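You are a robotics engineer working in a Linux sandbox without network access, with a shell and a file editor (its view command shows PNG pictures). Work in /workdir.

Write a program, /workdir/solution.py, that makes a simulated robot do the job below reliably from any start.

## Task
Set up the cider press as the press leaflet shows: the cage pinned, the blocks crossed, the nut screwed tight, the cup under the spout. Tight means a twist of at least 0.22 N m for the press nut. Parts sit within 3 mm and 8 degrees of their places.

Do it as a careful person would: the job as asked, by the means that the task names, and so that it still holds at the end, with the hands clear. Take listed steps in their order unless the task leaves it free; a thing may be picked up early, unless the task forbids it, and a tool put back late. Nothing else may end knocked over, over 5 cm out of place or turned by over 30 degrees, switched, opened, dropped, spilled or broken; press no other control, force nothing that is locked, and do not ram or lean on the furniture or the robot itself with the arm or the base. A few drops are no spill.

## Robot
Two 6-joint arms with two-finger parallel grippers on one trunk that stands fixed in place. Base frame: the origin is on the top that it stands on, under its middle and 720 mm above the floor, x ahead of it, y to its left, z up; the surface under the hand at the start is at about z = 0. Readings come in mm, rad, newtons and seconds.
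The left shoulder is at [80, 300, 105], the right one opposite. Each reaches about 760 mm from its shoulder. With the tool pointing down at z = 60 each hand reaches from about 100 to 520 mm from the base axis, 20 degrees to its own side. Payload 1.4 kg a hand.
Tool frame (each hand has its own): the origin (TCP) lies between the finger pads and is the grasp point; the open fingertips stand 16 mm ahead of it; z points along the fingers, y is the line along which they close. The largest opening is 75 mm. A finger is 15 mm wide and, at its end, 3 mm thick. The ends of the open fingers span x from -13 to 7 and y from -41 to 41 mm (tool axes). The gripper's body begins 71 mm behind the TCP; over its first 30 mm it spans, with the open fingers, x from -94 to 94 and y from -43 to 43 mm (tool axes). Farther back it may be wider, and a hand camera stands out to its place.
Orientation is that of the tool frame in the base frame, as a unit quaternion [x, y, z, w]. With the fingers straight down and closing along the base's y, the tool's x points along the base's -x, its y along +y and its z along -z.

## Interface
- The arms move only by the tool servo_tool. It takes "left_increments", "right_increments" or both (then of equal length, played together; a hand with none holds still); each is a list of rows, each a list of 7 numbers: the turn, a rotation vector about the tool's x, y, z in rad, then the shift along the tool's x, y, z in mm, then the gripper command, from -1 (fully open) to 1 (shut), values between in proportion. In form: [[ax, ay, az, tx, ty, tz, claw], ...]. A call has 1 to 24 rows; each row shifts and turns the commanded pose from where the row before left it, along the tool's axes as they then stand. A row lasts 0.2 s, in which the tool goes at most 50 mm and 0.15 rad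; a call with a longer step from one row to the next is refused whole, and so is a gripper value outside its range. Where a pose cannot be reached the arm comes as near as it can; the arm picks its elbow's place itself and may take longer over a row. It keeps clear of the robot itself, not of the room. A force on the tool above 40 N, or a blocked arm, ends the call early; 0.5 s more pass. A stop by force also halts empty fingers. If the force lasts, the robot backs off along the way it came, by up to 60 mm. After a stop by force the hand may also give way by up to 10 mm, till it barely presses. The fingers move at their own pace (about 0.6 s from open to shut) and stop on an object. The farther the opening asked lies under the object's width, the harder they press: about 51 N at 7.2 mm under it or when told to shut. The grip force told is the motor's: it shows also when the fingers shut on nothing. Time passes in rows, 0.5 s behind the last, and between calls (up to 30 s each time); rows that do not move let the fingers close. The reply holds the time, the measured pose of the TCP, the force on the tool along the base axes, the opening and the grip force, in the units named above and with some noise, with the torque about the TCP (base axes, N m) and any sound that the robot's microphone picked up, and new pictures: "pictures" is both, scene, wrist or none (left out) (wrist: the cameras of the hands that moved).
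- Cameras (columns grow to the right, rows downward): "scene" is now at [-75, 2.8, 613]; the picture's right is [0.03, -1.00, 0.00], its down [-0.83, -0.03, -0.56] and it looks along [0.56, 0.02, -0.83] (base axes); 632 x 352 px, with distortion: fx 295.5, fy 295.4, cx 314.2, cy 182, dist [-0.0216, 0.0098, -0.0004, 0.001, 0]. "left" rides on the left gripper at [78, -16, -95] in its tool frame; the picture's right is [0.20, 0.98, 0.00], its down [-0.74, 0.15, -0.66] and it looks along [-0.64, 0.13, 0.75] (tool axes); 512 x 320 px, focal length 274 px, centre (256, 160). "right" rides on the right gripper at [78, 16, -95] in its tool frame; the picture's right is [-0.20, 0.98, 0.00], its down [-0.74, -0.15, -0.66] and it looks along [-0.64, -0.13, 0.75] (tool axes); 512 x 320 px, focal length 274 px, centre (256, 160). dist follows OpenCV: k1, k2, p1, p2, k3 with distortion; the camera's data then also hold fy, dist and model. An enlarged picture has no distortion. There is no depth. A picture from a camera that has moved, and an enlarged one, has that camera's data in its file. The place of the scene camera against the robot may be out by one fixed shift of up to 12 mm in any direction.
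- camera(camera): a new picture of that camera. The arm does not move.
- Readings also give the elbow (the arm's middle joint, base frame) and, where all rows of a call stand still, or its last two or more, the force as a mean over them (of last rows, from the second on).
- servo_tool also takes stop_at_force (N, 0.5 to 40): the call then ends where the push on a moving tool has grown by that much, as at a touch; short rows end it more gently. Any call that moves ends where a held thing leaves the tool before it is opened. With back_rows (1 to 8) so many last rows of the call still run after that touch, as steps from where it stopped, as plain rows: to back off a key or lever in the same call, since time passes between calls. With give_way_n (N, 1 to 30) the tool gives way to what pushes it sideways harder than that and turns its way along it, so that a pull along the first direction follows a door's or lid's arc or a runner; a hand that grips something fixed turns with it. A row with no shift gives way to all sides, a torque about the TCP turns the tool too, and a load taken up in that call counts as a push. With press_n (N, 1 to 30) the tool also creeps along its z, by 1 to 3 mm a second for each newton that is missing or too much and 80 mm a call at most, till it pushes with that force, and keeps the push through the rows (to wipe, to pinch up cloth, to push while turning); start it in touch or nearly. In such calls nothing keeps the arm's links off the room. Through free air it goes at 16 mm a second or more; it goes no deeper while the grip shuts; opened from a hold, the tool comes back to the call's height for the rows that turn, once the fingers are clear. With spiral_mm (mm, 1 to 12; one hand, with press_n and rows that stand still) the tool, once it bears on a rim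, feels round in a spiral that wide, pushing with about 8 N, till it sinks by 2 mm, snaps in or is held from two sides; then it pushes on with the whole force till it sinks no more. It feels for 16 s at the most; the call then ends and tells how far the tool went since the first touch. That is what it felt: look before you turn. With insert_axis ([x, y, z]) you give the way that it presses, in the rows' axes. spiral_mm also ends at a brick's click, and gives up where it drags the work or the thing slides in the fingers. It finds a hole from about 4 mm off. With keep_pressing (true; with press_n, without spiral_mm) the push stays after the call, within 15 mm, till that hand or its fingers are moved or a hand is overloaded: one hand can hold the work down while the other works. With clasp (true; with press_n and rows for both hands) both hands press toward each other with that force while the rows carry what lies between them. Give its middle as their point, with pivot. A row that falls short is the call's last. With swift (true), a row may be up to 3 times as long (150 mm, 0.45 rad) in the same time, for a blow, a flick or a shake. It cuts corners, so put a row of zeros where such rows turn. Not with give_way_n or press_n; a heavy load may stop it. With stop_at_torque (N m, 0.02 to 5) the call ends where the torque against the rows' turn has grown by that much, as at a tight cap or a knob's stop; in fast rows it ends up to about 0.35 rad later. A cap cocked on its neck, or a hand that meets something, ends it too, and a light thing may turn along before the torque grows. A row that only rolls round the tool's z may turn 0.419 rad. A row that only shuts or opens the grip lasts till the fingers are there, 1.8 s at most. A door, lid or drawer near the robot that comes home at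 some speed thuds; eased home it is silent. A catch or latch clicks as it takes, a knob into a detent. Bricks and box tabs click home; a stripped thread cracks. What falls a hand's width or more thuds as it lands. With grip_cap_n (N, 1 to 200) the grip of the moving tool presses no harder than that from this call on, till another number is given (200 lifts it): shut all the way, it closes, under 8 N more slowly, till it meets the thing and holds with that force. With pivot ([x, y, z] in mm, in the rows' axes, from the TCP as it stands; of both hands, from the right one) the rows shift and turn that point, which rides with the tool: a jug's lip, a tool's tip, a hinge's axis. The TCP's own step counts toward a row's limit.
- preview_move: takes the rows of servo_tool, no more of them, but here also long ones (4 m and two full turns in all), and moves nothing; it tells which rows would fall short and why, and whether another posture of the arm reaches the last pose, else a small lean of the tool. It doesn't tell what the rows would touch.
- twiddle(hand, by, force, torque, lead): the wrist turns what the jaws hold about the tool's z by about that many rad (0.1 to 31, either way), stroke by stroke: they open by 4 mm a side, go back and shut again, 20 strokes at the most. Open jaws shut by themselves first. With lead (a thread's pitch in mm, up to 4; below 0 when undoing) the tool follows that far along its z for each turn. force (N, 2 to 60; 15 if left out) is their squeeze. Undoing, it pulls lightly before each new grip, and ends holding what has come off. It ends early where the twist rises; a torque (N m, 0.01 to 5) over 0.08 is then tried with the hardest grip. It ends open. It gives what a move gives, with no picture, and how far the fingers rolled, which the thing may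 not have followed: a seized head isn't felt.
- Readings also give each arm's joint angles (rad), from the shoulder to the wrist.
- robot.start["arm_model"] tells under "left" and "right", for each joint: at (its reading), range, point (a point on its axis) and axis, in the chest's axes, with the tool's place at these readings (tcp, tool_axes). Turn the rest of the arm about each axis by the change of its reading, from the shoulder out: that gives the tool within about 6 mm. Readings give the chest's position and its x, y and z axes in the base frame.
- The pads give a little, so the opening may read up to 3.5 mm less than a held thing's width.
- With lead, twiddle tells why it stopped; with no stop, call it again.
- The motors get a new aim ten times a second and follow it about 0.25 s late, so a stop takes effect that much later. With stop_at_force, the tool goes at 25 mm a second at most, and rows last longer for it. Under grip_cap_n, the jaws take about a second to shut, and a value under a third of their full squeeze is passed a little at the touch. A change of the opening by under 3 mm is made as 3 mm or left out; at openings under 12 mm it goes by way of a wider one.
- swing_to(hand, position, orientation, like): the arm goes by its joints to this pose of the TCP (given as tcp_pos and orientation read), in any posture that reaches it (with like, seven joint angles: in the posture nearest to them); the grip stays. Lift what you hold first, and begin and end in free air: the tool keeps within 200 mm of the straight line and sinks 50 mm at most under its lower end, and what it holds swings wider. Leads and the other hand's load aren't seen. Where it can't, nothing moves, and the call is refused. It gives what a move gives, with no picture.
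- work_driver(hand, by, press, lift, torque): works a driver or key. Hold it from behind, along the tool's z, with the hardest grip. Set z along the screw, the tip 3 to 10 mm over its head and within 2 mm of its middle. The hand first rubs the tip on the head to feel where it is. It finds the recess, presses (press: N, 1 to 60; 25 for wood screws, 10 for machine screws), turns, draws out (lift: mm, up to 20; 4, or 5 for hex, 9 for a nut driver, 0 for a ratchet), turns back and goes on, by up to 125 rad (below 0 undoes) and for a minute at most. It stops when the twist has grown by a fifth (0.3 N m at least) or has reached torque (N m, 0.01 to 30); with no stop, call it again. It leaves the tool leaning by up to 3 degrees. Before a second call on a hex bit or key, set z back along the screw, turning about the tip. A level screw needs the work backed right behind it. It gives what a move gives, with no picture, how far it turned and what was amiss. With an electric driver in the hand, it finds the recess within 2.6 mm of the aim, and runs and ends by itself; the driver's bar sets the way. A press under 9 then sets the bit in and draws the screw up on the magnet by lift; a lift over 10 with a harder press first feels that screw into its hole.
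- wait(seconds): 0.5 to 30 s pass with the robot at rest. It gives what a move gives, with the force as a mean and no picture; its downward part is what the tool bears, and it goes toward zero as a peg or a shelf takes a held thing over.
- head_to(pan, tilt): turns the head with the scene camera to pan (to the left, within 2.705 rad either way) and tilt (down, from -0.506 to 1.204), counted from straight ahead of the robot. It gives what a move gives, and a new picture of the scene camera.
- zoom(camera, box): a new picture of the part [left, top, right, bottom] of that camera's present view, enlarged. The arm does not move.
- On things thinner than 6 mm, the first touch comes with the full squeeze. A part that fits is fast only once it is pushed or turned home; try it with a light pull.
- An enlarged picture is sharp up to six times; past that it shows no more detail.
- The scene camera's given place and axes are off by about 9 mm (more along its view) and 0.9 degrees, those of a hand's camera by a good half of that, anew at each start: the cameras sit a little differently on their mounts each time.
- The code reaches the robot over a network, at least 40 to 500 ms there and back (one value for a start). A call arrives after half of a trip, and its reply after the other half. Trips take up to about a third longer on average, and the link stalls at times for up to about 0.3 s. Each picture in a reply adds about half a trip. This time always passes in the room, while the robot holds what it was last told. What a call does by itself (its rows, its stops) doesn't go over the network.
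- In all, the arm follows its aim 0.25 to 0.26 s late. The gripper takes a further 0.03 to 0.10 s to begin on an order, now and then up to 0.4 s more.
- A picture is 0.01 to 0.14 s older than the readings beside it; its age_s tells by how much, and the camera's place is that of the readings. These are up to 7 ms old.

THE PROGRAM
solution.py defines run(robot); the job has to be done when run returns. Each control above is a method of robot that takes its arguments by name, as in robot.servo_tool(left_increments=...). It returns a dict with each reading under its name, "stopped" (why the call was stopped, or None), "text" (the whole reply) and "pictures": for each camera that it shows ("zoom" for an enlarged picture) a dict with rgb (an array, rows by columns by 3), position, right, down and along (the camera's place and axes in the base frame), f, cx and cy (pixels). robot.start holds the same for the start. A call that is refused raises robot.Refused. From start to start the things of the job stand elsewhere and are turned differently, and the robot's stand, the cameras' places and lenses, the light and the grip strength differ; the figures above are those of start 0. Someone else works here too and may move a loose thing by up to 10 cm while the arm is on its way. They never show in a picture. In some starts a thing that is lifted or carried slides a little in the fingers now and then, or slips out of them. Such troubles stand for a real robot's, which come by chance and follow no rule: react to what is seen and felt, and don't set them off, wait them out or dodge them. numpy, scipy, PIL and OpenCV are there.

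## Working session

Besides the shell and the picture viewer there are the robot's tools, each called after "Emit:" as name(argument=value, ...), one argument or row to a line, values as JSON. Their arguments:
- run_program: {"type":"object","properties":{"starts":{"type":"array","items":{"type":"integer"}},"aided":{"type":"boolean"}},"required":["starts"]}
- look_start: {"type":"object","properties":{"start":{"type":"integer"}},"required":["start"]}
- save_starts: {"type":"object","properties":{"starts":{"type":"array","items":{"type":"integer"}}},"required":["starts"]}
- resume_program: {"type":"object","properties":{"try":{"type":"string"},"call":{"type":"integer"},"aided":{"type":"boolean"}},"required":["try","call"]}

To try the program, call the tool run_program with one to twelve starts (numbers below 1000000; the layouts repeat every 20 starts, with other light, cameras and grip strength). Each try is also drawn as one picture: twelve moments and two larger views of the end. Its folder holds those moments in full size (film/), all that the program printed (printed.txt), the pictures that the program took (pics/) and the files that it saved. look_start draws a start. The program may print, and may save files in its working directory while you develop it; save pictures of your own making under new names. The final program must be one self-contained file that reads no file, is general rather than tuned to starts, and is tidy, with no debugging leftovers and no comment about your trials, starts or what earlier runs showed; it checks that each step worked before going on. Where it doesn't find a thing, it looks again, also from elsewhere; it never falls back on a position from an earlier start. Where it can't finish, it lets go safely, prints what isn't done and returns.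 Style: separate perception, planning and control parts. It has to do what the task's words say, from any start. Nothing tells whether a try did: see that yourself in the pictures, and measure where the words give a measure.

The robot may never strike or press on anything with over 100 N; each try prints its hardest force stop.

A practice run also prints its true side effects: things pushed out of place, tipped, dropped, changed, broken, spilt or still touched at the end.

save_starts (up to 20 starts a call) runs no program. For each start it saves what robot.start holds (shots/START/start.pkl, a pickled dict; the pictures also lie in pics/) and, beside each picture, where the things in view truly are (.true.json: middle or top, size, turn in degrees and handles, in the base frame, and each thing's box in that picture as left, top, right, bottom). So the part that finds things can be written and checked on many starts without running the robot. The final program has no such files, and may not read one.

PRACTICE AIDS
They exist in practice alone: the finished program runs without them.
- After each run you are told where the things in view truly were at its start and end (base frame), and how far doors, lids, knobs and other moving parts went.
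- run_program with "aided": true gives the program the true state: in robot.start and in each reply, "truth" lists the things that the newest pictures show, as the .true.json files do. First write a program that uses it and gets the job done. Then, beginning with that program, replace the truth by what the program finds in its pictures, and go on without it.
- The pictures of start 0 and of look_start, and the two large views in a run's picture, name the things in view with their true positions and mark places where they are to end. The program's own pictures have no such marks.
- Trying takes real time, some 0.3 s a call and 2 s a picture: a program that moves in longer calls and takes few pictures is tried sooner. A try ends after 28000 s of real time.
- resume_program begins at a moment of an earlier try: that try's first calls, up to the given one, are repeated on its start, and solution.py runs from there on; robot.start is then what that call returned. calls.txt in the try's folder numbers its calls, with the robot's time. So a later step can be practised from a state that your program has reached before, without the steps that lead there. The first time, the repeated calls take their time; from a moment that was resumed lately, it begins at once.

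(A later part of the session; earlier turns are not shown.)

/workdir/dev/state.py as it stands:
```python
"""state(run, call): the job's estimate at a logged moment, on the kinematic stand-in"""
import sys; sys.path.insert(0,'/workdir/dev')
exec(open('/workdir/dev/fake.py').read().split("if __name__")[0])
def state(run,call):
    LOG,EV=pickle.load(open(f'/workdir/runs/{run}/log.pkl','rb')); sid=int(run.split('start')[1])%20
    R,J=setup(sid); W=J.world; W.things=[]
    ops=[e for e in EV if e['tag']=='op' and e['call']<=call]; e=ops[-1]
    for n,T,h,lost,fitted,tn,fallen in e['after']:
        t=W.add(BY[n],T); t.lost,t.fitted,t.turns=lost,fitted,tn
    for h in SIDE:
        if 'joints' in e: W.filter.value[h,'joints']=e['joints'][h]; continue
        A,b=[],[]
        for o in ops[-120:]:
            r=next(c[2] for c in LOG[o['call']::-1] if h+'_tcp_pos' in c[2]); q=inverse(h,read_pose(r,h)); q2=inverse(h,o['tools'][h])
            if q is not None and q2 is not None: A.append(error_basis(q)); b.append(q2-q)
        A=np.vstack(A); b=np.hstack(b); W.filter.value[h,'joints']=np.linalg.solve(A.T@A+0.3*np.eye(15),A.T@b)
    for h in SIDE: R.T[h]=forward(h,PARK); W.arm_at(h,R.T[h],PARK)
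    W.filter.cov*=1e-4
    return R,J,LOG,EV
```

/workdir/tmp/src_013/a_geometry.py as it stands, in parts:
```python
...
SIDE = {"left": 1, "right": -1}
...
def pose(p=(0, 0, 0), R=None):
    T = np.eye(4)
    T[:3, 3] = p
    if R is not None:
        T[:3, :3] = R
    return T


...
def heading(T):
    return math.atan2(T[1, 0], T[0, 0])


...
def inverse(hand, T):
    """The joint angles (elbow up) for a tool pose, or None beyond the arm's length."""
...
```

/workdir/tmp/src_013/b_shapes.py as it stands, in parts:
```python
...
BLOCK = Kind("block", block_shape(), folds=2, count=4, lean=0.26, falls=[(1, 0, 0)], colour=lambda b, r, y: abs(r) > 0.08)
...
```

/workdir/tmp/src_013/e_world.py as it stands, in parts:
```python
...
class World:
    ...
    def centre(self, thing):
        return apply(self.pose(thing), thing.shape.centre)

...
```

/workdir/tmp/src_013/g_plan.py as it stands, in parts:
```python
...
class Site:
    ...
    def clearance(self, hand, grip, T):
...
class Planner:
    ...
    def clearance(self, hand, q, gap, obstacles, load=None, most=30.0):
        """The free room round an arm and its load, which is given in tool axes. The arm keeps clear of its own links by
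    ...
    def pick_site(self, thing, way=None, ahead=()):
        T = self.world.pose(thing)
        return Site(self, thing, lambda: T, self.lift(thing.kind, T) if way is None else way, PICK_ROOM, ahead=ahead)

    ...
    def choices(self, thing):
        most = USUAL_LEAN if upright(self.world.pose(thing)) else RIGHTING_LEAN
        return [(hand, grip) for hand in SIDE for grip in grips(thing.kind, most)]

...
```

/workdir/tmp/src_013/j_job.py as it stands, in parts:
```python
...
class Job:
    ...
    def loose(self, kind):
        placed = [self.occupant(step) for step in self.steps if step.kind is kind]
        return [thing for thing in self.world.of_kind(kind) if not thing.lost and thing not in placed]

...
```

```bash
cd /workdir/dev; export OMP_NUM_THREADS=1 OPENBLAS_NUM_THREADS=1; cat > /tmp/t56.py <<'E'
import sys; sys.path.insert(0,'/workdir/dev')
exec(open('/workdir/dev/state.py').read())
R,J,LOG,EV=state('013_start56',461); W=J.world; P=J.planner
for t in W.things: print(t.kind.name, W.centre(t), round(np.degrees(heading(W.pose(t)))), t.lost)
step=J.steps[9]
for b in J.loose(BLOCK):
    pick=P.pick_site(b)
    for hand in SIDE:
        gs=[g for h,g in P.choices(b) if h==hand]
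        reach=[(g,c,i) for g in gs for c,i in pick.reach(hand,g)]
        cl=sorted([(round(pick.clearance(hand,g,pick.poses[i]),1),round(c,1),list(inverse(hand,pick.poses[i]@g.tool).round(2))) for g,c,i in reach],reverse=True)
        print(hand,len(gs),len(reach),*cl[:8],sep='\n')
E
python3 /tmp/t56.py
```

```text
press [ 267.69 -104.18  104.88] 0 False
leaflet [ 581.69 -390.83  132.46] -1 False
high-eyed half [ 279.97 -138.17   92.8 ] 180 False
low-eyed half [280.56 -68.92  92.81] -1 False
plate [ 443.87 -242.45   15.07] 77 False
nut [ 434.2  -445.17   20.87] 84 False
block [ 312.72 -104.15  152.64] -91 False
block [281.38 -72.31 131.15] -1 False
washer [125.77 123.24   6.43] 1 False
cup [522.93 232.64  15.37] 3 False
block [201.41 328.56   0.79] 93 False
lid [ 312.2  -104.69  123.69] -90 False
lid [ 248.04 -103.74  124.03] 90 False
pin [ 368.03 -104.64  117.75] 16 False
pin [ 192.73 -102.65  120.31] -75 False
cage board [315.04 332.37  21.81] 1 False
block board [ 324.51 -379.77    8.21] -7 False
block [ 279.46 -137.06  130.98] -1 False
left
442
650
(np.float64(-4.1), np.float64(0.1), [np.float64(-0.5), np.float64(-1.16), np.float64(2.87), np.float64(0.86), np.float64(1.74), np.float64(1.13)])
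(np.float64(-4.1), np.float64(0.0), [np.float64(-1.12), np.float64(-0.32), np.float64(2.65), np.float64(0.83), np.float64(1.08), np.float64(0.41)])
(np.float64(-4.2), np.float64(0.0), [np.float64(-1.06), np.float64(-0.6), np.float64(2.74), np.float64(0.79), np.float64(1.19), np.float64(0.56)])
(np.float64(-4.2), np.float64(0.0), [np.float64(-1.09), np.float64(-0.48), np.float64(2.7), np.float64(0.8), np.float64(1.13), np.float64(0.5)])
(np.float64(-4.2), np.float64(0.0), [np.float64(-1.15), np.float64(-0.18), np.float64(2.59), np.float64(0.86), np.float64(1.05), np.float64(0.33)])
(np.float64(-4.4), np.float64(0.0), [np.float64(-1.11), np.float64(-0.35), np.float64(2.67), np.float64(0.83), np.float64(1.08), np.float64(0.43)])
(np.float64(-4.5), np.float64(0.1), [np.float64(-0.51), np.float64(-1.13), np.float64(2.86), np.float64(0.89), np.float64(1.64), np.float64(1.12)])
(np.float64(-4.5), np.float64(0.0), [np.float64(-1.13), np.float64(-0.2), np.float64(2.61), np.float64(0.86), np.float64(1.05), np.float64(0.35)])
right
442
84
(np.float64(-20.0), np.float64(0.3), [np.float64(1.44), np.float64(0.95), np.float64(1.06), np.float64(0.43), np.float64(1.83), np.float64(-0.39)])
(np.float64(-20.3), np.float64(0.1), [np.float64(1.42), np.float64(0.86), np.float64(1.27), np.float64(0.21), np.float64(1.78), np.float64(-0.42)])
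(np.float64(-20.6), np.float64(0.1), [np.float64(1.43), np.float64(0.88), np.float64(1.22), np.float64(0.23), np.float64(1.78), np.float64(-0.42)])
(np.float64(-20.6), np.float64(0.1), [np.float64(1.42), np.float64(0.84), np.float64(1.35), np.float64(0.04), np.float64(1.73), np.float64(-0.44)])
(np.float64(-20.9), np.float64(0.1), [np.float64(1.42), np.float64(0.87), np.float64(1.31), np.float64(0.06), np.float64(1.73), np.float64(-0.44)])
(np.float64(-21.0), np.float64(0.1), [np.float64(1.43), np.float64(0.91), np.float64(1.17), np.float64(0.26), np.float64(1.78), np.float64(-0.41)])
(np.float64(-21.2), np.float64(0.1), [np.float64(1.41), np.float64(0.82), np.float64(1.4), np.float64(0.02), np.float64(1.73), np.float64(-0.44)])
(np.float64(-21.3), np.float64(0.1), [np.float64(1.42), np.float64(0.89), np.float64(1.27), np.float64(0.09), np.float64(1.73), np.float64(-0.44)])
```

```bash
cd /workdir; cat src/b_shapes.py
```

```text
# ======================================================================================
# Shapes: the edges that a camera sees of a thing, and the convex solids that it fills
# ======================================================================================

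PLAIN, DARK, RED = 0, 1, 2  # how a face differs from what lies behind its outline


def spread_over(lengths, spacing):
    """Evenly spaced marks on a chain of edges: the edge of each and its share of that edge."""
    ends = np.cumsum(lengths)
    marks = np.arange(spacing / 2, lengths.sum() - 1e-6, spacing)
    k = np.searchsorted(ends, marks)
    return k, 1 - (ends[k] - marks) / lengths[k]


def levers(points):
    """How far the points reach from each axis."""
    return np.sqrt(((points ** 2).sum(1)[:, None] - points ** 2).max(0))


class Solids:
    """Convex solids as arrays of corners and of face planes; each has a ball round it and a wanted slack."""

    def __init__(self, corners, planes, centres, radii, slack):
        self.corners, self.planes, self.centres, self.radii, self.slack = corners, planes, centres, radii, slack

    @staticmethod
    def padded(arrays, axis):
        size = max(a.shape[axis] for a in arrays)
        return [np.take(a, np.arange(size) % a.shape[axis], axis) for a in arrays]

    @staticmethod
    def around(clouds, slack):
        planes = [np.unique(ConvexHull(c).equations.round(4), axis=0) for c in clouds]
        centres = np.array([(c.min(0) + c.max(0)) / 2 for c in clouds])
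        radii = np.array([np.linalg.norm(c - m, axis=1).max() for c, m in zip(clouds, centres)])
        return Solids(np.array(Solids.padded(clouds, 0)), np.array(Solids.padded(planes, 0)), centres, radii,
                      np.array(slack, float))

    @staticmethod
    def joined(parts):
        return Solids(np.vstack(Solids.padded([p.corners for p in parts], 1)),
                      np.vstack(Solids.padded([p.planes for p in parts], 1)), np.vstack([p.centres for p in parts]),
                      np.hstack([p.radii for p in parts]), np.hstack([p.slack for p in parts]))

    def at(self, T):
        return Solids(apply(T, self.corners), self.planes @ inv(T), apply(T, self.centres), self.radii, self.slack)

    def gap_to(self, other, most=30.0):
        """A lower bound of the free distance between the two sets, less their slack; `most` at the most."""
        slack = self.slack[:, None] + other.slack
        apart = np.linalg.norm(self.centres[:, None] - other.centres, axis=-1) - self.radii[:, None] - other.radii
        i, k = np.nonzero(apart - slack < most)
        mine, theirs = self.planes[i], other.planes[k]
        gaps = ((theirs[..., :3] @ self.corners[i].transpose(0, 2, 1)).min(2) + theirs[..., 3]).max(1) - slack[i, k]
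        near = gaps < most
        back = (mine[near, :, :3] @ other.corners[k[near]].transpose(0, 2, 1)).min(2) + mine[near, :, 3]
        return np.maximum(gaps[near], back.max(1) - slack[i, k][near]).min(initial=most)

    def hide(self, points, eye_at, margin=0.0):
        """Which points these solids, grown by the margin, hide from the eye."""
        rays = points - eye_at
        along = rays @ (self.centres - eye_at).T
        length = (rays ** 2).sum(1)[:, None]
        share = np.clip(along / length, 0, 1)
        miss = ((self.centres - eye_at) ** 2).sum(1) - 2 * share * along + share ** 2 * length
        ray, solid = np.nonzero(miss < (self.radii + max(margin, 0)) ** 2)
        height = (self.planes[..., :3] @ eye_at + self.planes[..., 3] - margin)[solid]
        rate = (self.planes[solid, :, :3] @ rays[ray, :, None])[..., 0]
        cut = -height / np.where(abs(rate) < 1e-9, 1e-9, rate)
        enter, leave = np.where(rate < 0, cut, 0).max(1), np.where(rate >= 0, cut, 1).min(1)
        result = np.zeros(len(points), bool)
        result[ray[np.maximum(enter, 0) < np.minimum(leave, 1)]] = True
        return result

    def top_under(self, points):
        """The height of the highest solid under or over each point, and 0 where there is none."""
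        side = self.planes[..., :2] @ points[:, :2].T + self.planes[..., 3:]
        rise = self.planes[..., 2:3]
        cut = -side / np.where(abs(rise) < 1e-6, 1e-6, rise)
        top, foot = np.where(rise > -1e-6, cut, np.inf).min(1), np.where(rise > -1e-6, -np.inf, cut).max(1)
        return np.where(top > foot, top, 0).max(0)


class Shape:
    def __init__(self):
        self.rows, self.clouds, self.slack = [], [], []

    def edge(self, a, b, n1, n2, weight=1.0, look=PLAIN, smooth=False):
        """An edge between faces with these normals. A smooth one shows only as an outline."""
        self.rows.append([*a, *b, *unit(n1), *unit(n2), weight, look, smooth])

    def solid(self, corners, slack=0.0):
        self.clouds.append(np.array(corners, float))
        self.slack.append(slack)

    def brick(self, xs, ys, zs, slack=0.0):
        self.solid(list(itertools.product(xs, ys, zs)), slack)

    def cylinder(self, r, z0, z1, at=(0, 0), r1=None, slack=0.0):
        sides = 16 if r > 40 else 10
        self.solid([[at[0] + radius * math.cos(a), at[1] + radius * math.sin(a), z]
                    for a in np.arange(sides) * 2 * np.pi / sides for radius, z in ((r, z0), (r1 or r, z1))], slack)

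    def prism(self, outline, z0, z1, at=np.eye(4), weights=(0.3, 1, 1), look=PLAIN, bevel=0.0, solid=True, skip=()):
        """An anticlockwise outline drawn up from z0 to z1; weights are for foot, upright and top edges."""
        P = np.array([[x, y, 0.0] for x, y in outline])
        sides = unit(np.cross(np.roll(P, -1, 0) - P, UP))

        def add(a, b, n1, n2, weight, smooth=False):
            inward = -bevel * (n1 + n2) * (not smooth)
            if weight:
                self.edge(*apply(at, [a + inward, b + inward]), at[:3, :3] @ n1, at[:3, :3] @ n2, weight, look, smooth)

        for i in set(range(len(P))) - set(skip):
            a, b = P[i], P[(i + 1) % len(P)]
            add(a + z0 * UP, b + z0 * UP, sides[i], -UP, weights[0])
            add(a + z0 * UP, a + z1 * UP, sides[i - 1], sides[i], weights[1], sides[i - 1] @ sides[i] > 0.9)
            add(a + z1 * UP, b + z1 * UP, sides[i], UP, weights[2])
        if solid:
            self.solid(apply(at, np.vstack([P + z0 * UP, P + z1 * UP])))

    def box(self, x0, x1, y0, y1, z0, z1, **style):
        self.prism([(x0, y0), (x1, y0), (x1, y1), (x0, y1)], z0, z1, **style)

    def lathe(self, profile, at=(0, 0), look=PLAIN, arc=(0, 2 * np.pi), steps=32, outline=1.0):
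        """The edges of a turned body. The profile (radius, z, weight of that rim) runs out, up and in again."""
        P = np.array(profile, float)
        angles = np.linspace(*arc, steps + 1)
        along = np.diff(P[:, :2], axis=0)
        normals = unit(np.stack([along[:, 1], -along[:, 0]], 1))
        half = (angles[1] - angles[0]) / 2

        def turned(r, z, a):
            return np.array([r * math.cos(a), r * math.sin(a), z])

        centre = np.array([*at, 0.0])
        for a, b in zip(angles, angles[1:]):
            for i, (r, z, weight) in enumerate(P):
                if 0 < i < len(P) - 1 and weight:
                    mean = r * (1 + half ** 2 / 3)
                    self.edge(centre + turned(mean, z, a), centre + turned(mean, z, b),
                              turned(*normals[i - 1], a + half), turned(*normals[i], a + half), weight, look)
                if i < len(P) - 1 and outline and normals[i, 0] > 0.6 and abs(along[i, 1]) > 3.5:
                    self.edge(centre + turned(r, z, a), centre + turned(*P[i + 1, :2], a),
                              turned(*normals[i], a - half), turned(*normals[i], a + half), outline, look, True)

    def finish(self):
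        self.rows = rows = np.array(self.rows, float).reshape(-1, 15)
        self.a, self.b, self.n1, self.n2 = (rows[:, i:i + 3] for i in (0, 3, 6, 9))
        self.weight, self.look, self.smooth = rows[:, 12], rows[:, 13].astype(int), rows[:, 14] > 0
        self.solids = Solids.around(self.clouds, self.slack)
        every = np.vstack(self.clouds)
        self.hull = every[ConvexHull(every).vertices]
        self.centre = (every.min(0) + every.max(0)) / 2
        self.radius = np.linalg.norm(every - self.centre, axis=1).max()
        self.levers = levers(every - self.centre)
        k, share = spread_over(np.linalg.norm(self.b - self.a, axis=1), 4.0)
        self.skin = np.vstack([self.hull, self.a[k] + share[:, None] * (self.b - self.a)[k]])
        return self


class Group:
    """Several shapes, each at its pose, taken as one."""

    def __init__(self, members):
        self.a, self.b = (np.vstack([apply(T, getattr(s, end)) for s, T in members]) for end in "ab")
        self.n1, self.n2 = (np.vstack([getattr(s, n) @ T[:3, :3].T for s, T in members]) for n in ("n1", "n2"))
        self.weight, self.look, self.smooth = (np.hstack([getattr(s, name) for s, _ in members])
                                               for name in ("weight", "look", "smooth"))
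        self.solids = Solids.joined([s.solids.at(T) for s, T in members])
        self.centre = self.a.mean(0)
        self.radius = np.linalg.norm(self.a - self.centre, axis=1).max()
        self.levers = levers(self.a - self.centre)


FLOOR, POMACE, SPINDLE_TOP = 50.5, 108.2, 209.0
EYE_X, LOW_EYE, HIGH_EYE, PIN_SHAFT, KNOB_Y = 86.8, (40.7, 55.3), (57.2, 72.3), 39.1, 34.0
BOARD_TOP, TIP = 10.0, 16.0
PAD = np.array([1.0, 0.0, 12.0])  # the middle of the pads' grip, in tool axes


def spout_shape(s):
    for y in (9.1, -12):
        s.box(-125, -101, y, y + 2.9, 45.2, 58.5, look=RED, weights=(1, 1, 1), skip=(1,))
    s.box(-125, -101, -9.1, 9.1, 45.2, FLOOR, look=RED, weights=(1, 0, 1), skip=(0, 1, 2))
    return s.finish()


def press_shape():
    """The spindle is the z axis and the spout points along -x."""
    s = Shape()
    s.lathe([(0, 45, 0), (99.9, 45, 0.7), (101, 60.35, 0.7), (99.35, 63.1, 0.6), (95.9, 60.8, 0.5), (95.2, FLOOR, 0),
             (0, FLOOR, 0)], look=RED, arc=(-3.017, 3.017), steps=40)
    s.cylinder(98, 0, 50, r1=99)
    for a in np.radians(np.arange(-150, 151, 30)):
        s.solid([[r * math.cos(a + b), r * math.sin(a + b), z]
                 for b in (-0.25, 0.25) for r in (99.5, 101) for z in (50, 60.5)], slack=2)
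    s.lathe([(90, FLOOR, 0), (63.2, FLOOR, 0.7), (63.2, 104, 1), (59.1, POMACE, 0.5), (0, POMACE, 0)], steps=40)
    s.cylinder(63.2, FLOOR, 104)
    s.cylinder(63.2, 104, POMACE, r1=59.1)
    s.lathe([(0, POMACE, 0), (5.6, POMACE, 0), (5.6, 203, 0), (3.85, SPINDLE_TOP, 1), (0, SPINDLE_TOP, 0)], steps=24)
    s.cylinder(5.6, POMACE, 203, slack=1)
    s.cylinder(5.6, 203, SPINDLE_TOP, r1=3.85, slack=2)
    return spout_shape(s)


def eyes_shape(s, eye_foot, eye_top):
    for side in (1, -1):
        s.lathe([(0, eye_foot, 0), (8.14, eye_foot, 1), (8.14, eye_top, 1), (5.05, eye_top, 0.5), (4, eye_top - 1.5, 0)],
                at=(side * EYE_X, 0), look=DARK, steps=20)
        s.cylinder(8.14, eye_foot, eye_top, (side * EYE_X, 0))
        s.solid([[side * x, y, z] for x, y in ((77, 4), (74, 21), (92, 7), (85, 3)) for z in (eye_foot, eye_top)])
    return s.finish()


def half_shape(eye_foot, eye_top):
    """The cage's axis is the z axis, the staves stand at y > 0 and the eyes lie on the x axis."""
    s = Shape()
    for a in np.radians(np.arange(10, 180, 20)):
        s.box(65.25, 75.27, -9.84, 9.84, 0, 85, at=pose(R=rz(a)), weights=(0.3, 0.6, 1), bevel=0.3)
    angles = np.linspace(0.02, np.pi - 0.02, 19)
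    rim = np.column_stack([np.cos(angles), np.sin(angles), 0 * angles])
    for foot, top in ((10, 23.5), (50, 63.6)):
        for a, b in zip(rim, rim[1:]):
            s.edge(76.7 * a + foot * UP, 76.7 * b + foot * UP, a + b, -UP, 1, DARK, True)
            s.edge(75.2 * a + top * UP, 75.2 * b + top * UP, a + b, 0.02 * UP - a - b, 1, DARK, True)
        for a in np.radians(np.arange(20, 170, 20)):
            s.solid([[r * math.cos(a + b), r * math.sin(a + b), z]
                     for b in (-0.175, 0.175) for r in (75.5, 77.2) for z in (foot, top)])
    return eyes_shape(s, eye_foot, eye_top)


def pin_shape():
    s = Shape()
    s.lathe([(0, 53.3, 0), (8.5, 53.3, 1), (8.5, 68.45, 1), (7, 70, 1), (0, 70, 0)], steps=20)
    s.lathe([(0, PIN_SHAFT, 0), (6.65, PIN_SHAFT, 1), (6.65, 53.3, 0), (0, 53.3, 0)], steps=20)
    s.lathe([(0, 0, 0), (2, 0, 0.7), (3.16, 2.5, 0), (3.16, PIN_SHAFT, 0), (0, PIN_SHAFT, 0)], steps=20)
    s.cylinder(8.5, 53.3, 69.3)
    s.cylinder(6.65, PIN_SHAFT, 53.3)
    s.cylinder(3.16, 0, PIN_SHAFT, r1=3.2)
    return s.finish()


def lid_shape():
    """The straight side runs along the x axis; the knob stands at y > 0."""
    s = Shape()
    arc = [(62.46 * math.cos(a), 62.46 * math.sin(a)) for a in np.linspace(0.0152, np.pi - 0.0152, 21)]
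    notch = [(-7.9, 0.95), (-7.9, 7.9), (7.9, 7.9), (7.9, 0.95)]
    s.prism(arc + notch, 0, 11.1, weights=(0.5, 1, 1), solid=False)
    for piece in (arc[:10] + notch[3:], arc[11:] + notch[:1], arc[9:12] + notch[1:3]):
        s.solid([[x, y, z] for x, y in piece for z in (0, 11.1)])
    s.lathe([(20, 11.1, 0), (7.45, 11.1, 0.7), (7.45, 28.6, 1), (6.34, 31, 0.6), (0, 31, 0)], at=(0, KNOB_Y), steps=20)
    s.cylinder(7.45, 11.1, 29.2, (0, KNOB_Y))
    return s.finish()


def block_shape():
    s = Shape()
    s.box(-44, 44, -11, 11, 0, 22, weights=(0.5, 1, 1), bevel=0.3)
    return s.finish()


def plate_shape():
    s = Shape()
    s.box(-45, 45, -24, 24, 0, 12, weights=(0.7, 1, 1), bevel=0.3, look=RED)
    s.lathe([(20, 12, 0), (7, 12, 1), (7, 0, 0)], steps=20)
    return s.finish()


def washer_shape():
    s = Shape()
    s.lathe([(0, 0.4, 0), (17.44, 0.4, 0.6), (17.44, 9.7, 1), (7.3, 9.7, 1), (7.3, 0, 0)], steps=24)
    s.cylinder(17.6, 0, 10)
    return s.finish()


def nut_shape():
    """The wings lie along the x axis."""
    s = Shape()
    s.lathe([(0, 0.4, 0), (15.44, 0.4, 0.6), (15.44, 25.1, 1), (6, 25.1, 0.7), (6, 0, 0)], steps=24, look=DARK)
    s.cylinder(15.6, 0, 25.5)
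    for a in (0, np.pi):
        s.box(15, 40, -4.8, 4.8, 11.25, 22.3, at=pose(R=rz(a)), weights=(1, 1, 1), look=DARK, bevel=0.3, skip=(3,))
    return s.finish()


def cup_shape():
    s = Shape()
    s.lathe([(0, 0.2, 0), (22.8, 0.2, 0.2), (26.1, 4.6, 0.4), (27.9, 38, 0.7), (25.1, 38, 1), (25, 3.3, 0.6), (0, 3.3, 0)],
            steps=24, outline=0.6)
    s.cylinder(24, 0, 3)
    for a in np.arange(10) * np.pi / 5:
        s.solid([[r * math.cos(a + b), r * math.sin(a + b), z] for b in (-0.315, 0.315)
                 for r, z in ((25.9, 3), (26.6, 3), (26, 38), (28.2, 38))], slack=0.5)
    return s.finish()


def cage_board_shape():
    s = Shape()
    s.box(-124.5, 124.5, -149.5, 149.5, 0, BOARD_TOP, weights=(0.5, 0, 1))
    for at in PIN_HOLDERS:
        s.lathe([(20, BOARD_TOP, 0), (10.9, BOARD_TOP, 0.5), (10.9, 43.1, 1), (5, 44, 0)], at=at, steps=16)
        s.cylinder(10.9, BOARD_TOP, 43.5, at)
    return s.finish()


def block_board_shape():
    s = Shape()
    s.box(-139.5, 139.5, -134.5, 134.5, 0, BOARD_TOP, weights=(0.5, 0, 1))
    for y in (54.5, 114.5):
        s.box(83, 138.4, y - 3.8, y + 3.8, BOARD_TOP, 17, weights=(1, 2, 2))
    return s.finish()


def leaflet_shape():
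    s = Shape()
    s.box(0, 1.5, -211, 211, 0, 302.5, at=pose([-96, 0, 3.6], ry(0.527)), weights=(1, 1, 1), solid=False)
    s.box(-94, 97.6, -211, 211, 0, 1.5, weights=(0, 0, 1))
    s.solid([[x, y, z] for x, z in ((-96, 3.6), (56, 265), (58, 263), (50, 3.6)) for y in (-211, 211)], slack=4)
    return s.finish()


def finger_shape(side):
    """In tool axes, with the gripper shut. The sections are z, front x, inner y, outer y and back x."""
    s = Shape()
    sections = [(TIP, 6.7, 0.27, 2.83, -4), (2.4, 7.1, 0.17, 5.04, -16.1), (-11.8, 7.25, 1.05, 7.53, -29.1),
                (-32, 7.5, 2.28, 15.8, -47.5), (-46, 7.4, 3.1, 21.8, -60.1)]
    rings = [np.array([[front, side * inner, z], [front, side * outer, z], [back, side * outer, z], [back, side * inner, z]])
             for z, front, inner, outer, back in sections]
    for n, (A, B) in enumerate(zip(rings, rings[1:])):
        faces = [side * np.cross(B[k] - A[(k + 1) % 4], B[(k + 1) % 4] - A[k]) for k in range(4)]
        for k in range(4):
            s.edge(A[k], B[k], faces[k - 1], faces[k], 1, DARK, True)
            if n == 0:
                s.edge(A[k], A[(k + 1) % 4], faces[k], UP, 2, DARK, True)
        s.solid(np.vstack([A, B]), slack=(0, 0.5, 1.5, 2)[n])
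    s.solid([[x, side * y, z] for x, z in ((7.5, -46), (7.5, -70), (-93, -70), (-93, -47), (-55, -38))
             for y in (3, 27)], slack=3)
    return s.finish()


def palm_solids(hand):
    """In tool axes: the finger rails, the motor, and the camera on its stalk."""
    s = Shape()
    s.brick((-94, 8), (-45, 45), (-62, -90), slack=3)
    s.cylinder(30, -145, -90, (-44, 0), slack=4)
    s.brick((-20, 85), sorted((6 * SIDE[hand], -22 * SIDE[hand])), (-113, -128), slack=5)
    s.brick((74, 108), sorted((SIDE[hand], -33 * SIDE[hand])), (-97, -130), slack=5)
    return s.finish().solids


def link_solids():
    """The solids that ride with each of the first five joints, in that joint's frame."""
    links = [Shape() for _ in range(5)]
    links[0].brick((-38, 55), (-42, 42), (-60, 36), slack=5)
    links[1].brick((-26, 26), (-30, 30), (30, 200), slack=8)
    links[1].brick((-36, 36), (-46, 46), (185, 300), slack=8)
    links[2].brick((-88, 20), (-36, 36), (-30, 75), slack=8)
    links[2].brick((-84, -36), (-26, 26), (75, 210), slack=8)
    links[2].brick((-92, -28), (-38, 38), (200, 277), slack=8)
    links[3].brick((-85, 34), (-38, 38), (0, 104), slack=6)
    links[4].brick((-42, 42), (-33, 33), (-32, 30), slack=6)
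    return [s.finish().solids for s in links]


def stand_solids():
    """The feet of both arms and the column of the head."""
    s = Shape()
    for y in (300, -300):
        s.brick((22, 98), (y - 101, y + 101), (0, 5), slack=2)
        s.brick((22, 98), (y - 40, y + 40), (0, 60), slack=4)
    s.cylinder(50, 0, 20, slack=5)
    s.solid([[x + dx, y, z] for x, z in ((0, 0), (-110, 480)) for dx in (-45, 35) for y in (-40, 40)], slack=10)
    return s.finish().solids


PIN_HOLDERS = ((-94.5, -109.5), (-39.5, -109.5))
FINGERS = {side: finger_shape(side) for side in (1, -1)}
PALMS = {hand: palm_solids(hand) for hand in SIDE}
LINKS = link_solids()
STAND = stand_solids()


def fingers_shape(gap):
    return Group([(FINGERS[side], pose([0, side * gap / 2, 0])) for side in (1, -1)])


@functools.lru_cache(64)
def gripper_solids(hand, gap):
    return Solids.joined([fingers_shape(gap).solids, PALMS[hand]])


def arm_solids(hand, q):
    return Solids.joined([link.at(F) for link, F in zip(LINKS, link_frames(hand, q))])


class Kind:
    """A sort of thing.

    weight: in N, where it bends the arm; folds: how often it looks the same in a full turn (0: it is round);
    lean: how far it may tilt on a board's edge;
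    falls: its directions that may point down after a fall; mark: the edges that tell it from a look-alike;
    colour: a test on its brightness, redness and yellowness against its surroundings;
    cell and contrast: how coarsely it is searched for.
    """

    def __init__(self, name, shape, weight=0.0, folds=1, count=1, lean=0.0, falls=(), mark=None, colour=None,
                 cell=3.0, contrast=0.05):
        self.name, self.shape, self.weight, self.folds, self.count = name, shape, weight, folds, count
        self.lean, self.falls, self.mark, self.colour, self.cell, self.contrast = lean, falls, mark, colour, cell, contrast


HALF_FALLS = ((0, 1, 0), (0, -1, -0.1), (0, 0, 1))
PRESS = Kind("press", press_shape(), mark=spout_shape(Shape()))
LEAFLET = Kind("leaflet", leaflet_shape(), colour=lambda b, r, y: b - r - y > 0.3, cell=6.0, contrast=0.25)
LOW_HALF = Kind("low-eyed half", half_shape(*LOW_EYE), 1.8, lean=0.3, falls=HALF_FALLS, mark=eyes_shape(Shape(), *LOW_EYE))
HIGH_HALF = Kind("high-eyed half", half_shape(*HIGH_EYE), 1.8, lean=0.3, falls=HALF_FALLS, mark=eyes_shape(Shape(), *HIGH_EYE))
PIN = Kind("pin", pin_shape(), folds=0, count=2, falls=[(1, 0, -0.1)], colour=lambda b, r, y: math.hypot(r, y) > 0.15)
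LID = Kind("lid", lid_shape(), count=2, lean=0.2, falls=[(0, -0.6, 0.8)])
BLOCK = Kind("block", block_shape(), folds=2, count=4, lean=0.26, falls=[(1, 0, 0)], colour=lambda b, r, y: abs(r) > 0.08)
PLATE = Kind("plate", plate_shape(), 3.8, folds=2, lean=0.3, colour=lambda b, r, y: r > 0.3)
WASHER = Kind("washer", washer_shape(), 0.6, folds=0, lean=0.65, falls=[(1, 0, 0)],
              colour=lambda b, r, y: math.hypot(r, y) > 0.15)
NUT = Kind("nut", nut_shape(), 1.7, folds=2, lean=0.5, falls=[(0, 1, 0), (0, 0, 1)], colour=lambda b, r, y: b < -0.25)
CUP = Kind("cup", cup_shape(), folds=0, lean=0.45, falls=[(1, 0, -0.05), (0, 0, 1)])
CAGE_BOARD = Kind("cage board", cage_board_shape())
BLOCK_BOARD = Kind("block board", block_board_shape())
HALVES, BOARDS = (HIGH_HALF, LOW_HALF), (CAGE_BOARD, BLOCK_BOARD)
PARTS = HALVES + (PLATE, NUT, CUP, BLOCK, LID, WASHER, PIN)
KINDS = (PRESS, LEAFLET) + PARTS + BOARDS
```

```bash
cd /workdir; cat src/f_watch.py src/d_search.py
```

```text
# ======================================================================================
# Perception: taking pictures, following known things and finding missing ones
# ======================================================================================

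TABLE = ((60, -580), (660, 580))
SPOTS = np.array([[x, y, 15.0] for x in range(100, 600, 40) for y in range(-540, 541, 40)])
MODEL_ERROR = {LEAFLET: 3.0, CAGE_BOARD: 1.2, BLOCK_BOARD: 2.5, CUP: 0.4}
GOOD_MATCH, SURE_FIND, LIKELY_FIND = 0.42, 0.64, 0.48


class Watcher:
    def __init__(self, robot, world):
        self.robot, self.world = robot, world
        self.scene = robot.start["pictures"]["scene"]
        self.unseen, self.fallen = SPOTS, set()

    # ---- pictures

    def aim_head(self):
        self.scene = self.robot.head_to(pan=0.0, tilt=1.0)["pictures"]["scene"]

    def zoom(self, middle, half_width):
        height, width = self.scene["rgb"].shape[:2]
        half = np.array([1, height / width]) * min(half_width, width / 2)
        middle = np.clip(middle, half, [width, height] - half)
        return self.robot.zoom(camera="scene", box=[float(v) for v in (*(middle - half), *(middle + half))])["pictures"]["zoom"]

    def scene_picture(self, point, radius):
        """An enlarged view of a ball round a point."""
        view = Picture(self.scene, "scene")
        middle, depth = view.project(self.world.eye(view), point)
        return Picture(self.zoom(middle, max(1.8 * radius * view.f / depth, view.width / 12)), "scene")

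    def table_picture(self):
        height, width = self.scene["rgb"].shape[:2]
        middle, f = np.array([width, height]) / 2, self.scene["f"]
        spots = [(u * wide, v) for v, wide in ((-0.3, 0.85), (0.13, 1)) for u in (-0.68, 0.68, 0)]
        return merged_picture([self.zoom(middle, width / 2)] + [self.zoom(middle + f * np.array(s), 0.44 * f) for s in spots])

    def hand_picture(self, hand):
        picture = Picture(self.robot.camera(camera=hand)["pictures"][hand], hand)
        self.world.take_picture(picture)
        return picture

    def robot_blockers(self, picture):
        world, own = self.world, picture.camera
        if own == "scene":
            return [(world.robot_solids(), 2 + max(world.doubt(hand) for hand in SIDE) / 2)]
        return [(fingers_shape(world.gap[own]).solids.at(world.tool(own)), 1.5),
                (world.robot_solids([hand for hand in SIDE if hand != own]), 6)]

    # ---- following known things

    def calibrate(self, picture):
        """The fingers in a hand's own picture tell how the camera sits on the hand."""
        world, hand = self.world, picture.camera
        eye, tool = world.eye(picture), world.tool(hand)
        terms = [((hand, "mount"), -adjoint(inv(tool) @ eye))]
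        fit = Fit(fingers_shape(world.gap[hand]), tool, picture, eye, world.filter.spread(terms) + variances(0.3, 0.002))
        if fit.match > GOOD_MATCH:
            world.measure(terms, fit, picture, 0.3)

    def observe(self, picture, focus=(), most=5):
        """Corrects the estimate by a picture. Returns the things that it clearly shows; marks those that it lacks."""
        world, robot = self.world, self.robot_blockers(picture)
        eye, size = world.eye(picture), {}
        for thing in (thing for thing in world.things if not thing.lost):
            pixels, depth = picture.project(eye, apply(world.pose(thing), thing.shape.skin[::5]))
            inside = pixels[picture.holds(pixels) & (depth > 20)]
            if len(inside) > 2 and thing.kind is not LEAFLET:
                size[thing] = np.ptp(inside, axis=0).sum() / (4 if thing.kind in BOARDS else 1)
        others = sorted((thing for thing in size if thing not in focus and size[thing] > 45), key=lambda t: -size[t])
        chosen = others[:max(most - len(focus), 2)] + [thing for thing in focus if thing in size]
        self.register(picture, [thing for thing in size if not thing.hand], robot)
        for thing in sorted(chosen, key=lambda t: (t in focus and not t.fitted, -size[t])):
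            thing.shown = self.follow(thing, picture, robot + self.neighbours(thing, size), thing in focus)
        return [thing for thing in chosen if thing.shown]

    def neighbours(self, thing, things):
        return [(Solids.joined([self.world.solids(t) for t in things if t is not thing and not t.lost] + [STAND]), -0.3)]

    def register(self, picture, things, blockers):
        """Where the eye's place is still in doubt, all things in view are first matched as one."""
        world, eye = self.world, self.world.eye(picture)
        if not things:
            return
        anchor = min(things, key=lambda thing: norm(world.centre(thing) - apply(eye, [0, 0, 200])))
        T, terms = world.pose(anchor), world.seen_terms(anchor, picture)
        cov = world.filter.spread(terms)
        if np.trace(about(-anchor.shape.centre, cov)[:3, :3]) > 7 ** 2:
            group = Group([(thing.shape, inv(T) @ world.pose(thing)) for thing in things])
            fit = Fit(group, T, picture, eye, cov, blockers)
            if fit.match > 0.25:
                world.measure(terms, fit, picture, 1.5)

    def leeways(self, thing, picture):
        """How far off a part may be sought, as (shift, turn). A held one is not where other things' edges would mislead."""
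        if not thing.hand:
            return [(4, None)]
        hemmed = self.world.solids(thing).gap_to(self.neighbours(thing, self.world.things)[0][0], 8) < 6
        return [] if hemmed or (picture.camera == "scene" and thing.shown) else [(3, 0.12), (8, 0.3)]

    def follow(self, thing, picture, blockers, closely):
        """Fits one thing; one that is watched closely is also sought a little way off. Tells whether it shows."""
        world = self.world
        if thing.kind in PARTS:
            world.loosen(thing, 0.15)
        T, eye, terms = world.pose(thing), world.eye(picture), world.seen_terms(thing, picture)
        cov = world.filter.spread(terms) + world.slack(thing, 0.5)
        fit = Fit(thing.shape, T, picture, eye, cov, blockers)
        samples = fit.samples
        if len(samples) < 16:
            return False
        share = len(samples) / samples.in_view * samples.framed
        for wider in self.leeways(thing, picture) if closely and thing.kind in PARTS and share > 0.2 else ():
            if fit.match < 0.62:
                again = Fit(thing.shape, T, picture, eye, cov + world.slack(thing, *wider), blockers)
                if again.match > max(fit.match + 0.1 + 0.05 * thing.fitted, 0.5):
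                    thing.seated = False
                    world.loosen(thing, *wider)
                    fit = again
        if thing.kind.colour and not (thing.hand or thing.fitted or thing.kind.colour(*fit.samples.tint(picture))):
            fit.match *= 0.65
        thing.share = share
        if share > 0.3 and fit.match < 0.25:
            thing.misses += 1
            if thing.kind in PARTS and not (thing.hand or thing.turns):
                thing.lost |= share > 0.4 and (fit.match < 0.15 or not thing.fitted)
        if fit.match < GOOD_MATCH - 0.08 * (thing.kind not in PARTS) or (not closely and len(samples) < 30 and share < 0.6):
            return False
        world.measure(terms, fit, picture, MODEL_ERROR.get(thing.kind, 0.25))
        thing.misses = 0
        if closely and share > 0.65:
            self.count_staves(thing, picture, blockers)
        return True

    def count_staves(self, thing, picture, blockers):
        """A cage half looks much the same when it is turned by a stave; its eyes tell which is right."""
        if thing.kind in HALVES and picture.camera == "scene":
            world, T, eye = self.world, self.world.pose(thing), self.world.eye(picture)
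            fits = [Fit(thing.shape, T @ pose(R=rz(n * np.pi / 9)), picture, eye, world.slack(thing, 1.5), blockers, shifts=False)
                    for n in (0, 1, -1)]
            scores = [fit.match + 0.2 * mark_shows(thing.kind, fit.pose, picture, eye, blockers) for fit in fits]
            if max(scores) > scores[0] + 0.05:
                world.turn_frame(thing, inv(T) @ fits[np.argmax(scores)].pose)
                world.loosen(thing, 1.5)

    def look(self, hand, focus=()):
        return self.observe(self.hand_picture(hand), focus)

    def zoom_on(self, point, radius, focus=()):
        return self.observe(self.scene_picture(point, radius), focus)

    def sees(self, hand, thing):
        """Tells whether a hand's camera shows a thing where it is believed to be. If the arm's place is well known,
        the head's camera may stand in."""
        return thing in self.look(hand, [thing]) or (
            self.world.doubt(hand) < 2.5 and thing in self.zoom_on(self.world.centre(thing), thing.shape.radius + 25, [thing]))

    def inspect(self, hand, thing, landmarks=()):
        """Looks at a thing from two sides, with a hand and with the head. Tells whether either shows it."""
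        focus = [*landmarks, thing]
        return thing in self.look(hand, focus) + self.zoom_on(self.world.centre(thing), thing.shape.radius + 25, focus)

    def find_turn(self, thing, pictures):
        """Finds how a thing with two folds has been turned about its axis. A picture counts by how much of it it shows."""
        world, T, cov = self.world, self.world.pose(thing), variances([1.5, 1.5, 2], [0.02, 0.02, 0.12])
        fits, votes = [], []
        for picture in pictures:
            blockers = self.robot_blockers(picture) + self.neighbours(thing, world.things)
            fits.append([Fit(thing.shape, T @ pose(R=rz(a)), picture, world.eye(picture), cov, blockers, shifts=False)
                         for a in np.arange(16) * np.pi / 16])
            scores, shares = np.array([(fit.score, fit.seen * fit.samples.framed) for fit in fits[-1]]).T
            votes.append((scores - np.average(scores, weights=shares + 1e-6)) * shares)
        angle = np.sum(votes, axis=0).argmax()
        best = fits[np.argmax(votes, axis=0)[angle]][angle]
        if best.match > GOOD_MATCH and best.seen * best.samples.framed > 0.3:
            world.turn_frame(thing, pose(R=rz(heading(inv(T) @ best.pose))))
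            world.loosen(thing, 0.2, [0, 0, 0.06])

    # ---- finding missing things

    def missing(self):
        return [kind for kind in KINDS if len(self.world.of_kind(kind)) < kind.count]

    def survey(self):
        """Checks all known things in a picture of the whole table and searches it for the others."""
        world, picture = self.world, self.table_picture()
        world.things = [thing for thing in world.things if thing.fitted or not thing.lost]
        for thing in world.things:
            thing.lost, thing.share = False, 0.0
        shown = self.observe(picture, world.things)
        gone = [thing for thing in world.of_kind(*PARTS) if thing.lost or (thing.share > 0.4 and not thing.fitted)]
        gone += [press for press in world.of_kind(PRESS) if press.misses > 2]
        gone = [thing for thing in gone if not (thing in shown or thing.hand)]
        self.fallen |= {thing.kind for thing in gone if thing.fitted}
        world.things = [thing for thing in world.things if thing not in gone]
        self.unseen = SPOTS
        self.search(picture, TABLE)

    def search_fall(self, point):
        """Looks round a place over which something has fallen; by the press it may lie on top of other things."""
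        by_press = any(norm((self.world.pose(press)[:3, 3] - point)[:2]) < 170 for press in self.world.of_kind(PRESS))
        self.search(self.scene_picture(point * [1, 1, 0] + 50 * UP, 140), (point[:2] - 150, point[:2] + 150),
                    (0, 50, 110, 155) if by_press else (0,))

    def search(self, picture, box, floors=(0,)):
        world, eye, robot = self.world, self.world.eye(picture), self.robot_blockers(picture)
        finder = Finder(picture, eye, box, robot + [(world.solids(thing), -0.3) for thing in world.things
                                                    if thing.kind not in BOARDS], floors)
        found = []
        for kinds, least, tilted in ((KINDS[:-2], SURE_FIND, False), (KINDS, LIKELY_FIND, True)):
            for kind in kinds:
                while kind in self.missing() and (thing := self.find(finder, kind, least, tilted)):
                    found.append(thing)
        for thing in sorted(found, key=lambda t: t.kind in PARTS):
            if len(floors) == 1 or all(norm((world.centre(thing) - world.pose(p)[:3, 3])[:2]) > 110 for p in world.of_kind(PRESS)):
                world.rest(thing)
        spots = self.unseen
        covered = ~picture.holds(picture.project(eye, spots)[0], 25) | ((spots[:, :2] < box[0]) | (spots[:, :2] > box[1])).any(1)
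        for solids, margin in finder.blockers:
            covered |= solids.hide(spots, eye[:3, 3], margin + 10)
        taken = Solids.joined([STAND] + [world.solids(thing) for thing in world.of_kind(PRESS, LEAFLET)]).top_under(spots) > 0
        self.unseen = spots[covered & ~taken]

    def find(self, finder, kind, least, tilted):
        world, picture = self.world, finder.picture
        known = [world.centre(thing) for thing in world.of_kind(kind)]
        fit = finder.best(kind, known, tilted or kind in self.fallen, kind in self.fallen)
        if fit.evidence < least:
            return None
        if kind in HALVES and all(half in self.missing() for half in HALVES):
            kind = max(HALVES, key=lambda half: finder.mark(half, fit.pose))
        thing = world.add(kind, world.eye(picture) @ inv(finder.eye) @ fit.pose)
        fit.drive = fit.drive - fit.information @ fit.twist
        world.measure(world.seen_terms(thing, picture), fit, picture, MODEL_ERROR.get(kind, 0.25))
        self.count_staves(thing, picture, finder.blockers)
        if kind not in BOARDS:
            finder.explain(kind.shape.solids.at(finder.eye @ inv(world.eye(picture)) @ world.pose(thing)))
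        return thing


# ======================================================================================
# Perception: searching the table for a shape
# ======================================================================================

TEMPLATE_POINTS, EDGE_LEVELS = 42, 6


@functools.lru_cache(None)
def template(shape, direction):
    """Points on the edges that show from a direction, about the shape's centre, and the edges' directions."""
    toward = unit(direction)
    eye_at = shape.centre + 700 * toward
    shown, outline = shown_edges(shape, eye_at)
    along = (shape.b - shape.a)[shown]
    lengths = np.linalg.norm(np.cross(along, toward), axis=1) * (shape.weight * np.where(outline, 1, 0.6))[shown]
    k, share = spread_over(lengths, lengths.sum() / 160)
    points = shape.a[shown[k]] + share[:, None] * along[k]
    seen = np.nonzero(~shape.solids.hide(points, eye_at, -0.6))[0]
    chosen = seen[np.linspace(0, len(seen) - 1, TEMPLATE_POINTS).astype(int)]
    return points[chosen] - shape.centre, along[k[chosen]]


class TopView:
    """A picture's edges, laid on level planes over a box of a floor; arrays are indexed by x, then y."""

    def __init__(self, picture, eye, box, cell, contrast, floor):
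        self.picture, self.eye, self.cell, self.box, self.floor = picture, eye, cell, np.array(box, float), floor
        self.eye_at = eye[:3, 3] - floor * UP
        self.cells = ((self.box[1] - self.box[0]) / cell).astype(int) + 1
        self.rim = 52 if cell < 4 else 40
        corner, size = self.box[0] - self.rim * cell, self.cells + 2 * self.rim
        heights = np.arange(0, min(45 * cell, 0.55 * self.eye_at[2]) + cell, cell)
        spots = corner + cell * np.arange(size.max())[:, None]
        spots = [self.eye_at[:2] + (spots - self.eye_at[:2]) * self.eye_at[2] / (self.eye_at[2] - z) for z in heights]
        ends = np.array([s[n, [0, 1]] for s in (spots[0], spots[-1]) for n in (0, size - 1)])
        origin, fine = np.maximum(ends.min(0), corner - 200), cell / 2
        self.size = tuple(((np.minimum(ends.max(0), corner + size * cell + 200) - origin) / fine).astype(int)[::-1])
        self.index = [[np.round((s[:size[a], a] - origin[a]) / fine).astype(int) for a in (0, 1)] for s in spots]
        lens = np.array([[picture.f, 0, picture.middle[0]], [0, picture.f, picture.middle[1]], [0, 0, 1]])
        self.to_picture = lens @ eye[:3, :3].T @ np.column_stack([[0, fine, 0], [fine, 0, 0], [*origin, 0] - self.eye_at])
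        blur = 0.3 * fine * picture.f / norm([*self.box.mean(0), 0] - self.eye_at)
        flat = self.flattened(cv2.GaussianBlur(picture.channels, (0, 0), blur), cv2.BORDER_REPLICATE)
        maps = [np.clip(m * EDGE_LEVELS / 0.85 + 1.2, 0, EDGE_LEVELS).astype(np.uint8) for m in edge_maps(flat, 2, contrast)]
        self.layers = np.array([[m.take(i, 0, mode="clip").take(k, 1, mode="clip") for m in maps] for i, k in self.index])

    def flattened(self, image, border):
        return cv2.warpPerspective(image, self.to_picture, self.size, borderMode=border,
                                   flags=cv2.WARP_INVERSE_MAP | cv2.INTER_LINEAR)

    def erase(self, solids):
        """Lets what these solids cover in the picture count neither for nor against a shape."""
        free = np.ones((self.picture.height, self.picture.width), np.uint8)
        for pixels, depth in zip(*self.picture.project(self.eye, solids.corners)):
            if depth.min() > 20:
                outline = cv2.convexHull(pixels.astype(np.int32))
                cv2.fillConvexPoly(free, outline, 0)
                cv2.polylines(free, [outline], True, 0, 5)
        free = self.flattened(free, cv2.BORDER_CONSTANT)
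        for layer, (i, k) in zip(self.layers, self.index):
            keep = free.take(i, 0, mode="clip").take(k, 1, mode="clip")
            layer *= keep
            layer += 2 - 2 * keep

    def search(self, shape, turns, count):
        """The likeliest few poses of a shape that touches the floor in one of these orientations."""
        heights = [-((shape.hull - shape.centre) @ R[2]).min() for R in turns]
        tiles = np.ceil(self.cells * self.cell / max(0.42 * self.eye_at[2], 100)).astype(int)
        cuts = [np.linspace(0, cells, n + 1).astype(int) for cells, n in zip(self.cells, tiles)]
        found = []
        for (i0, i1), (k0, k1) in itertools.product(*(zip(c, c[1:]) for c in cuts)):
            windows = np.lib.stride_tricks.sliding_window_view(self.layers, (i1 - i0, k1 - k0), (2, 3))
            middle = self.box[0] + self.cell * np.array([i0 + i1, k0 + k1]) / 2
            for R, z in zip(turns, heights):
                toward = unit(self.eye_at - [*middle, z])
                points, along = (v @ R.T for v in template(shape, tuple(np.round(4 * toward @ R))))
                along = along[:, :2] - along[:, 2:] * toward[:2] / toward[2]
                i, k = np.round(points[:, :2] / self.cell).astype(int).clip(-self.rim, self.rim).T + self.rim
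                layer = np.round((points[:, 2] + z) / self.cell).astype(int).clip(0, len(windows) - 1)
                score = windows[layer, sectors(along * [1, -1]), i + i0, k + k0].sum(0, dtype=np.uint8)
                for value, k, i in peaks(score, 1 if len(turns) > 3 else 3, 4):
                    found.append((value, np.array([*(self.box[0] + self.cell * np.array([i + i0, k + k0])), z]), R))
        poses = []
        for _, centre, R in sorted(found, key=lambda f: -f[0])[:60 * count]:
            T = pose(centre + self.floor * UP - R @ shape.centre, R)
            moves = [np.linalg.norm(apply(T - other, shape.hull), axis=1).max() for other in poses]
            if min(moves, default=np.inf) > 0.17 * shape.radius + 8 and sum(m < shape.radius for m in moves) < 3:
                poses.append(T)
            if len(poses) == count:
                break
        return poses


@functools.lru_cache(None)
def orientations(kind, tilted):
    """The ways that a thing of this kind may stand: level, or tilted by a board's edge."""
    fineness = kind.cell * (3.2 if tilted else 2.2) / kind.shape.levers[2]
    count = math.ceil(2 * np.pi / kind.folds / fineness) if kind.folds else 1
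    yaws = [rz(2 * np.pi * n / count / max(kind.folds, 1)) for n in range(count)]
    if not tilted:
        return [R for R in yaws if kind is not LEAFLET or R[0, 0] > 0.5]
    rings = round(kind.lean / max(0.14, 5 / kind.shape.radius))
    return [rot(kind.lean * ring / (rings + 0.3) * rz(a)[0]) @ R for ring in range(1, rings + 1)
            for a in np.arange(6 * ring) * np.pi / (3 * ring) for R in yaws]


@functools.lru_cache(None)
def fallen_orientations(kind):
    """The ways that a thing of this kind may lie after a fall."""
    count = math.ceil(2 * np.pi * kind.shape.radius / (2.6 * kind.cell))
    leans = [np.eye(3)] + [rot(0.22 * rz(a)[0]) for a in np.arange(4) * np.pi / 2]
    return [rz(2 * np.pi * n / count) @ lean @ facing_down(down) for down in kind.falls for lean in leans for n in range(count)]


def variances(shift, turn):
    return np.diag(np.concatenate([np.broadcast_to(shift, 3), np.broadcast_to(turn, 3)]) ** 2.0)


def about(centre, cov):
    """The covariance of a pose's twist, from that of a twist about a point of it."""
    A = adjoint(pose(centre))
    return A @ cov @ A.T


def sighting_cov(shape, T, eye, across, along, turn):
    """A covariance that is wide along the line of sight."""
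    ray = unit(apply(inv(T), eye[:3, 3]) - shape.centre)
    cov = variances(across, turn)
    cov[:3, :3] += along ** 2 * np.outer(ray, ray)
    return about(shape.centre, cov)


class Finder:
    """Searches one picture for things that lie within a box, on floors at these heights."""

    def __init__(self, picture, eye, box, blockers, floors=(0,)):
        self.picture, self.eye, self.box, self.floors = picture, eye, box, floors
        self.blockers, self.views = list(blockers), {}

    def view(self, kind, floor):
        key = (kind.cell, kind.contrast, floor)
        if key not in self.views:
            self.views[key] = TopView(self.picture, self.eye, self.box, *key)
            self.views[key].erase(Solids.joined([solids for solids, _ in self.blockers]))
        return self.views[key]

    def explain(self, solids):
        self.blockers.append((solids, -0.3))
        for view in self.views.values():
            view.erase(solids)

    def fit(self, kind, T):
        """The fit near a pose, with its evidence: the match, lowered where little shows or the colour is wrong."""
        turn = 0.02 + 3.5 / kind.shape.radius if kind in PARTS else [0.01, 0.01, 0.03]
        cov = sighting_cov(kind.shape, T, self.eye, 3 if kind in PARTS else 5, 12, turn)
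        fit = Fit(kind.shape, T, self.picture, self.eye, cov, self.blockers, shifts=False)
        fit.evidence = fit.score * min(1.0, 0.5 + 0.75 * fit.seen * min(1.0, fit.samples.framed + 0.3))
        if fit.match and kind.colour and not kind.colour(*fit.samples.tint(self.picture)):
            fit.evidence *= 0.7
        if kind.lean:
            fit.evidence -= min(0.07 * (tilt(fit.pose) / kind.lean) ** 2, 0.08)
        return fit

    def mark(self, kind, T):
        return mark_shows(kind, T, self.picture, self.eye, self.blockers)

    def best(self, kind, known, tilted, fallen):
        """The best fit of a kind, apart from those at the known places."""
        fit = self.best_of(kind, known, orientations(kind, False))
        if tilted and kind.lean and fit.evidence < 0.68:
            fit = max(fit, self.best_of(kind, known, orientations(kind, True)), key=lambda f: f.evidence)
        fits = [fit]
        if fallen and kind.falls:
            fits.append(self.best_of(kind, known, fallen_orientations(kind)))
        elif kind in BOARDS:
            fits += [self.fit(kind, fit.pose @ pose(R=rz(n * np.pi / 2))) for n in (1, 2, 3)]
        elif kind is PRESS:
            turned = [fit.pose @ pose(R=rz(a)) for a in np.radians(np.arange(0, 360, 2))]
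            fits = [self.fit(kind, max(turned, key=lambda T: self.mark(kind, T)))]
        return max(fits, key=lambda f: f.evidence)

    def best_of(self, kind, known, turns):
        count = 14 if kind in BOARDS or len(turns) > 300 else 7
        fits = [self.fit(kind, T) for floor in self.floors for T in self.view(kind, floor).search(kind.shape, turns, count)]
        for fit, place in itertools.product(fits, known):
            centre = apply(fit.pose, kind.shape.centre)
            if norm(np.cross(unit(centre - self.eye[:3, 3]), place - centre)) < 14:
                fit.evidence = 0.0
        return max(fits, key=lambda f: f.evidence)
```

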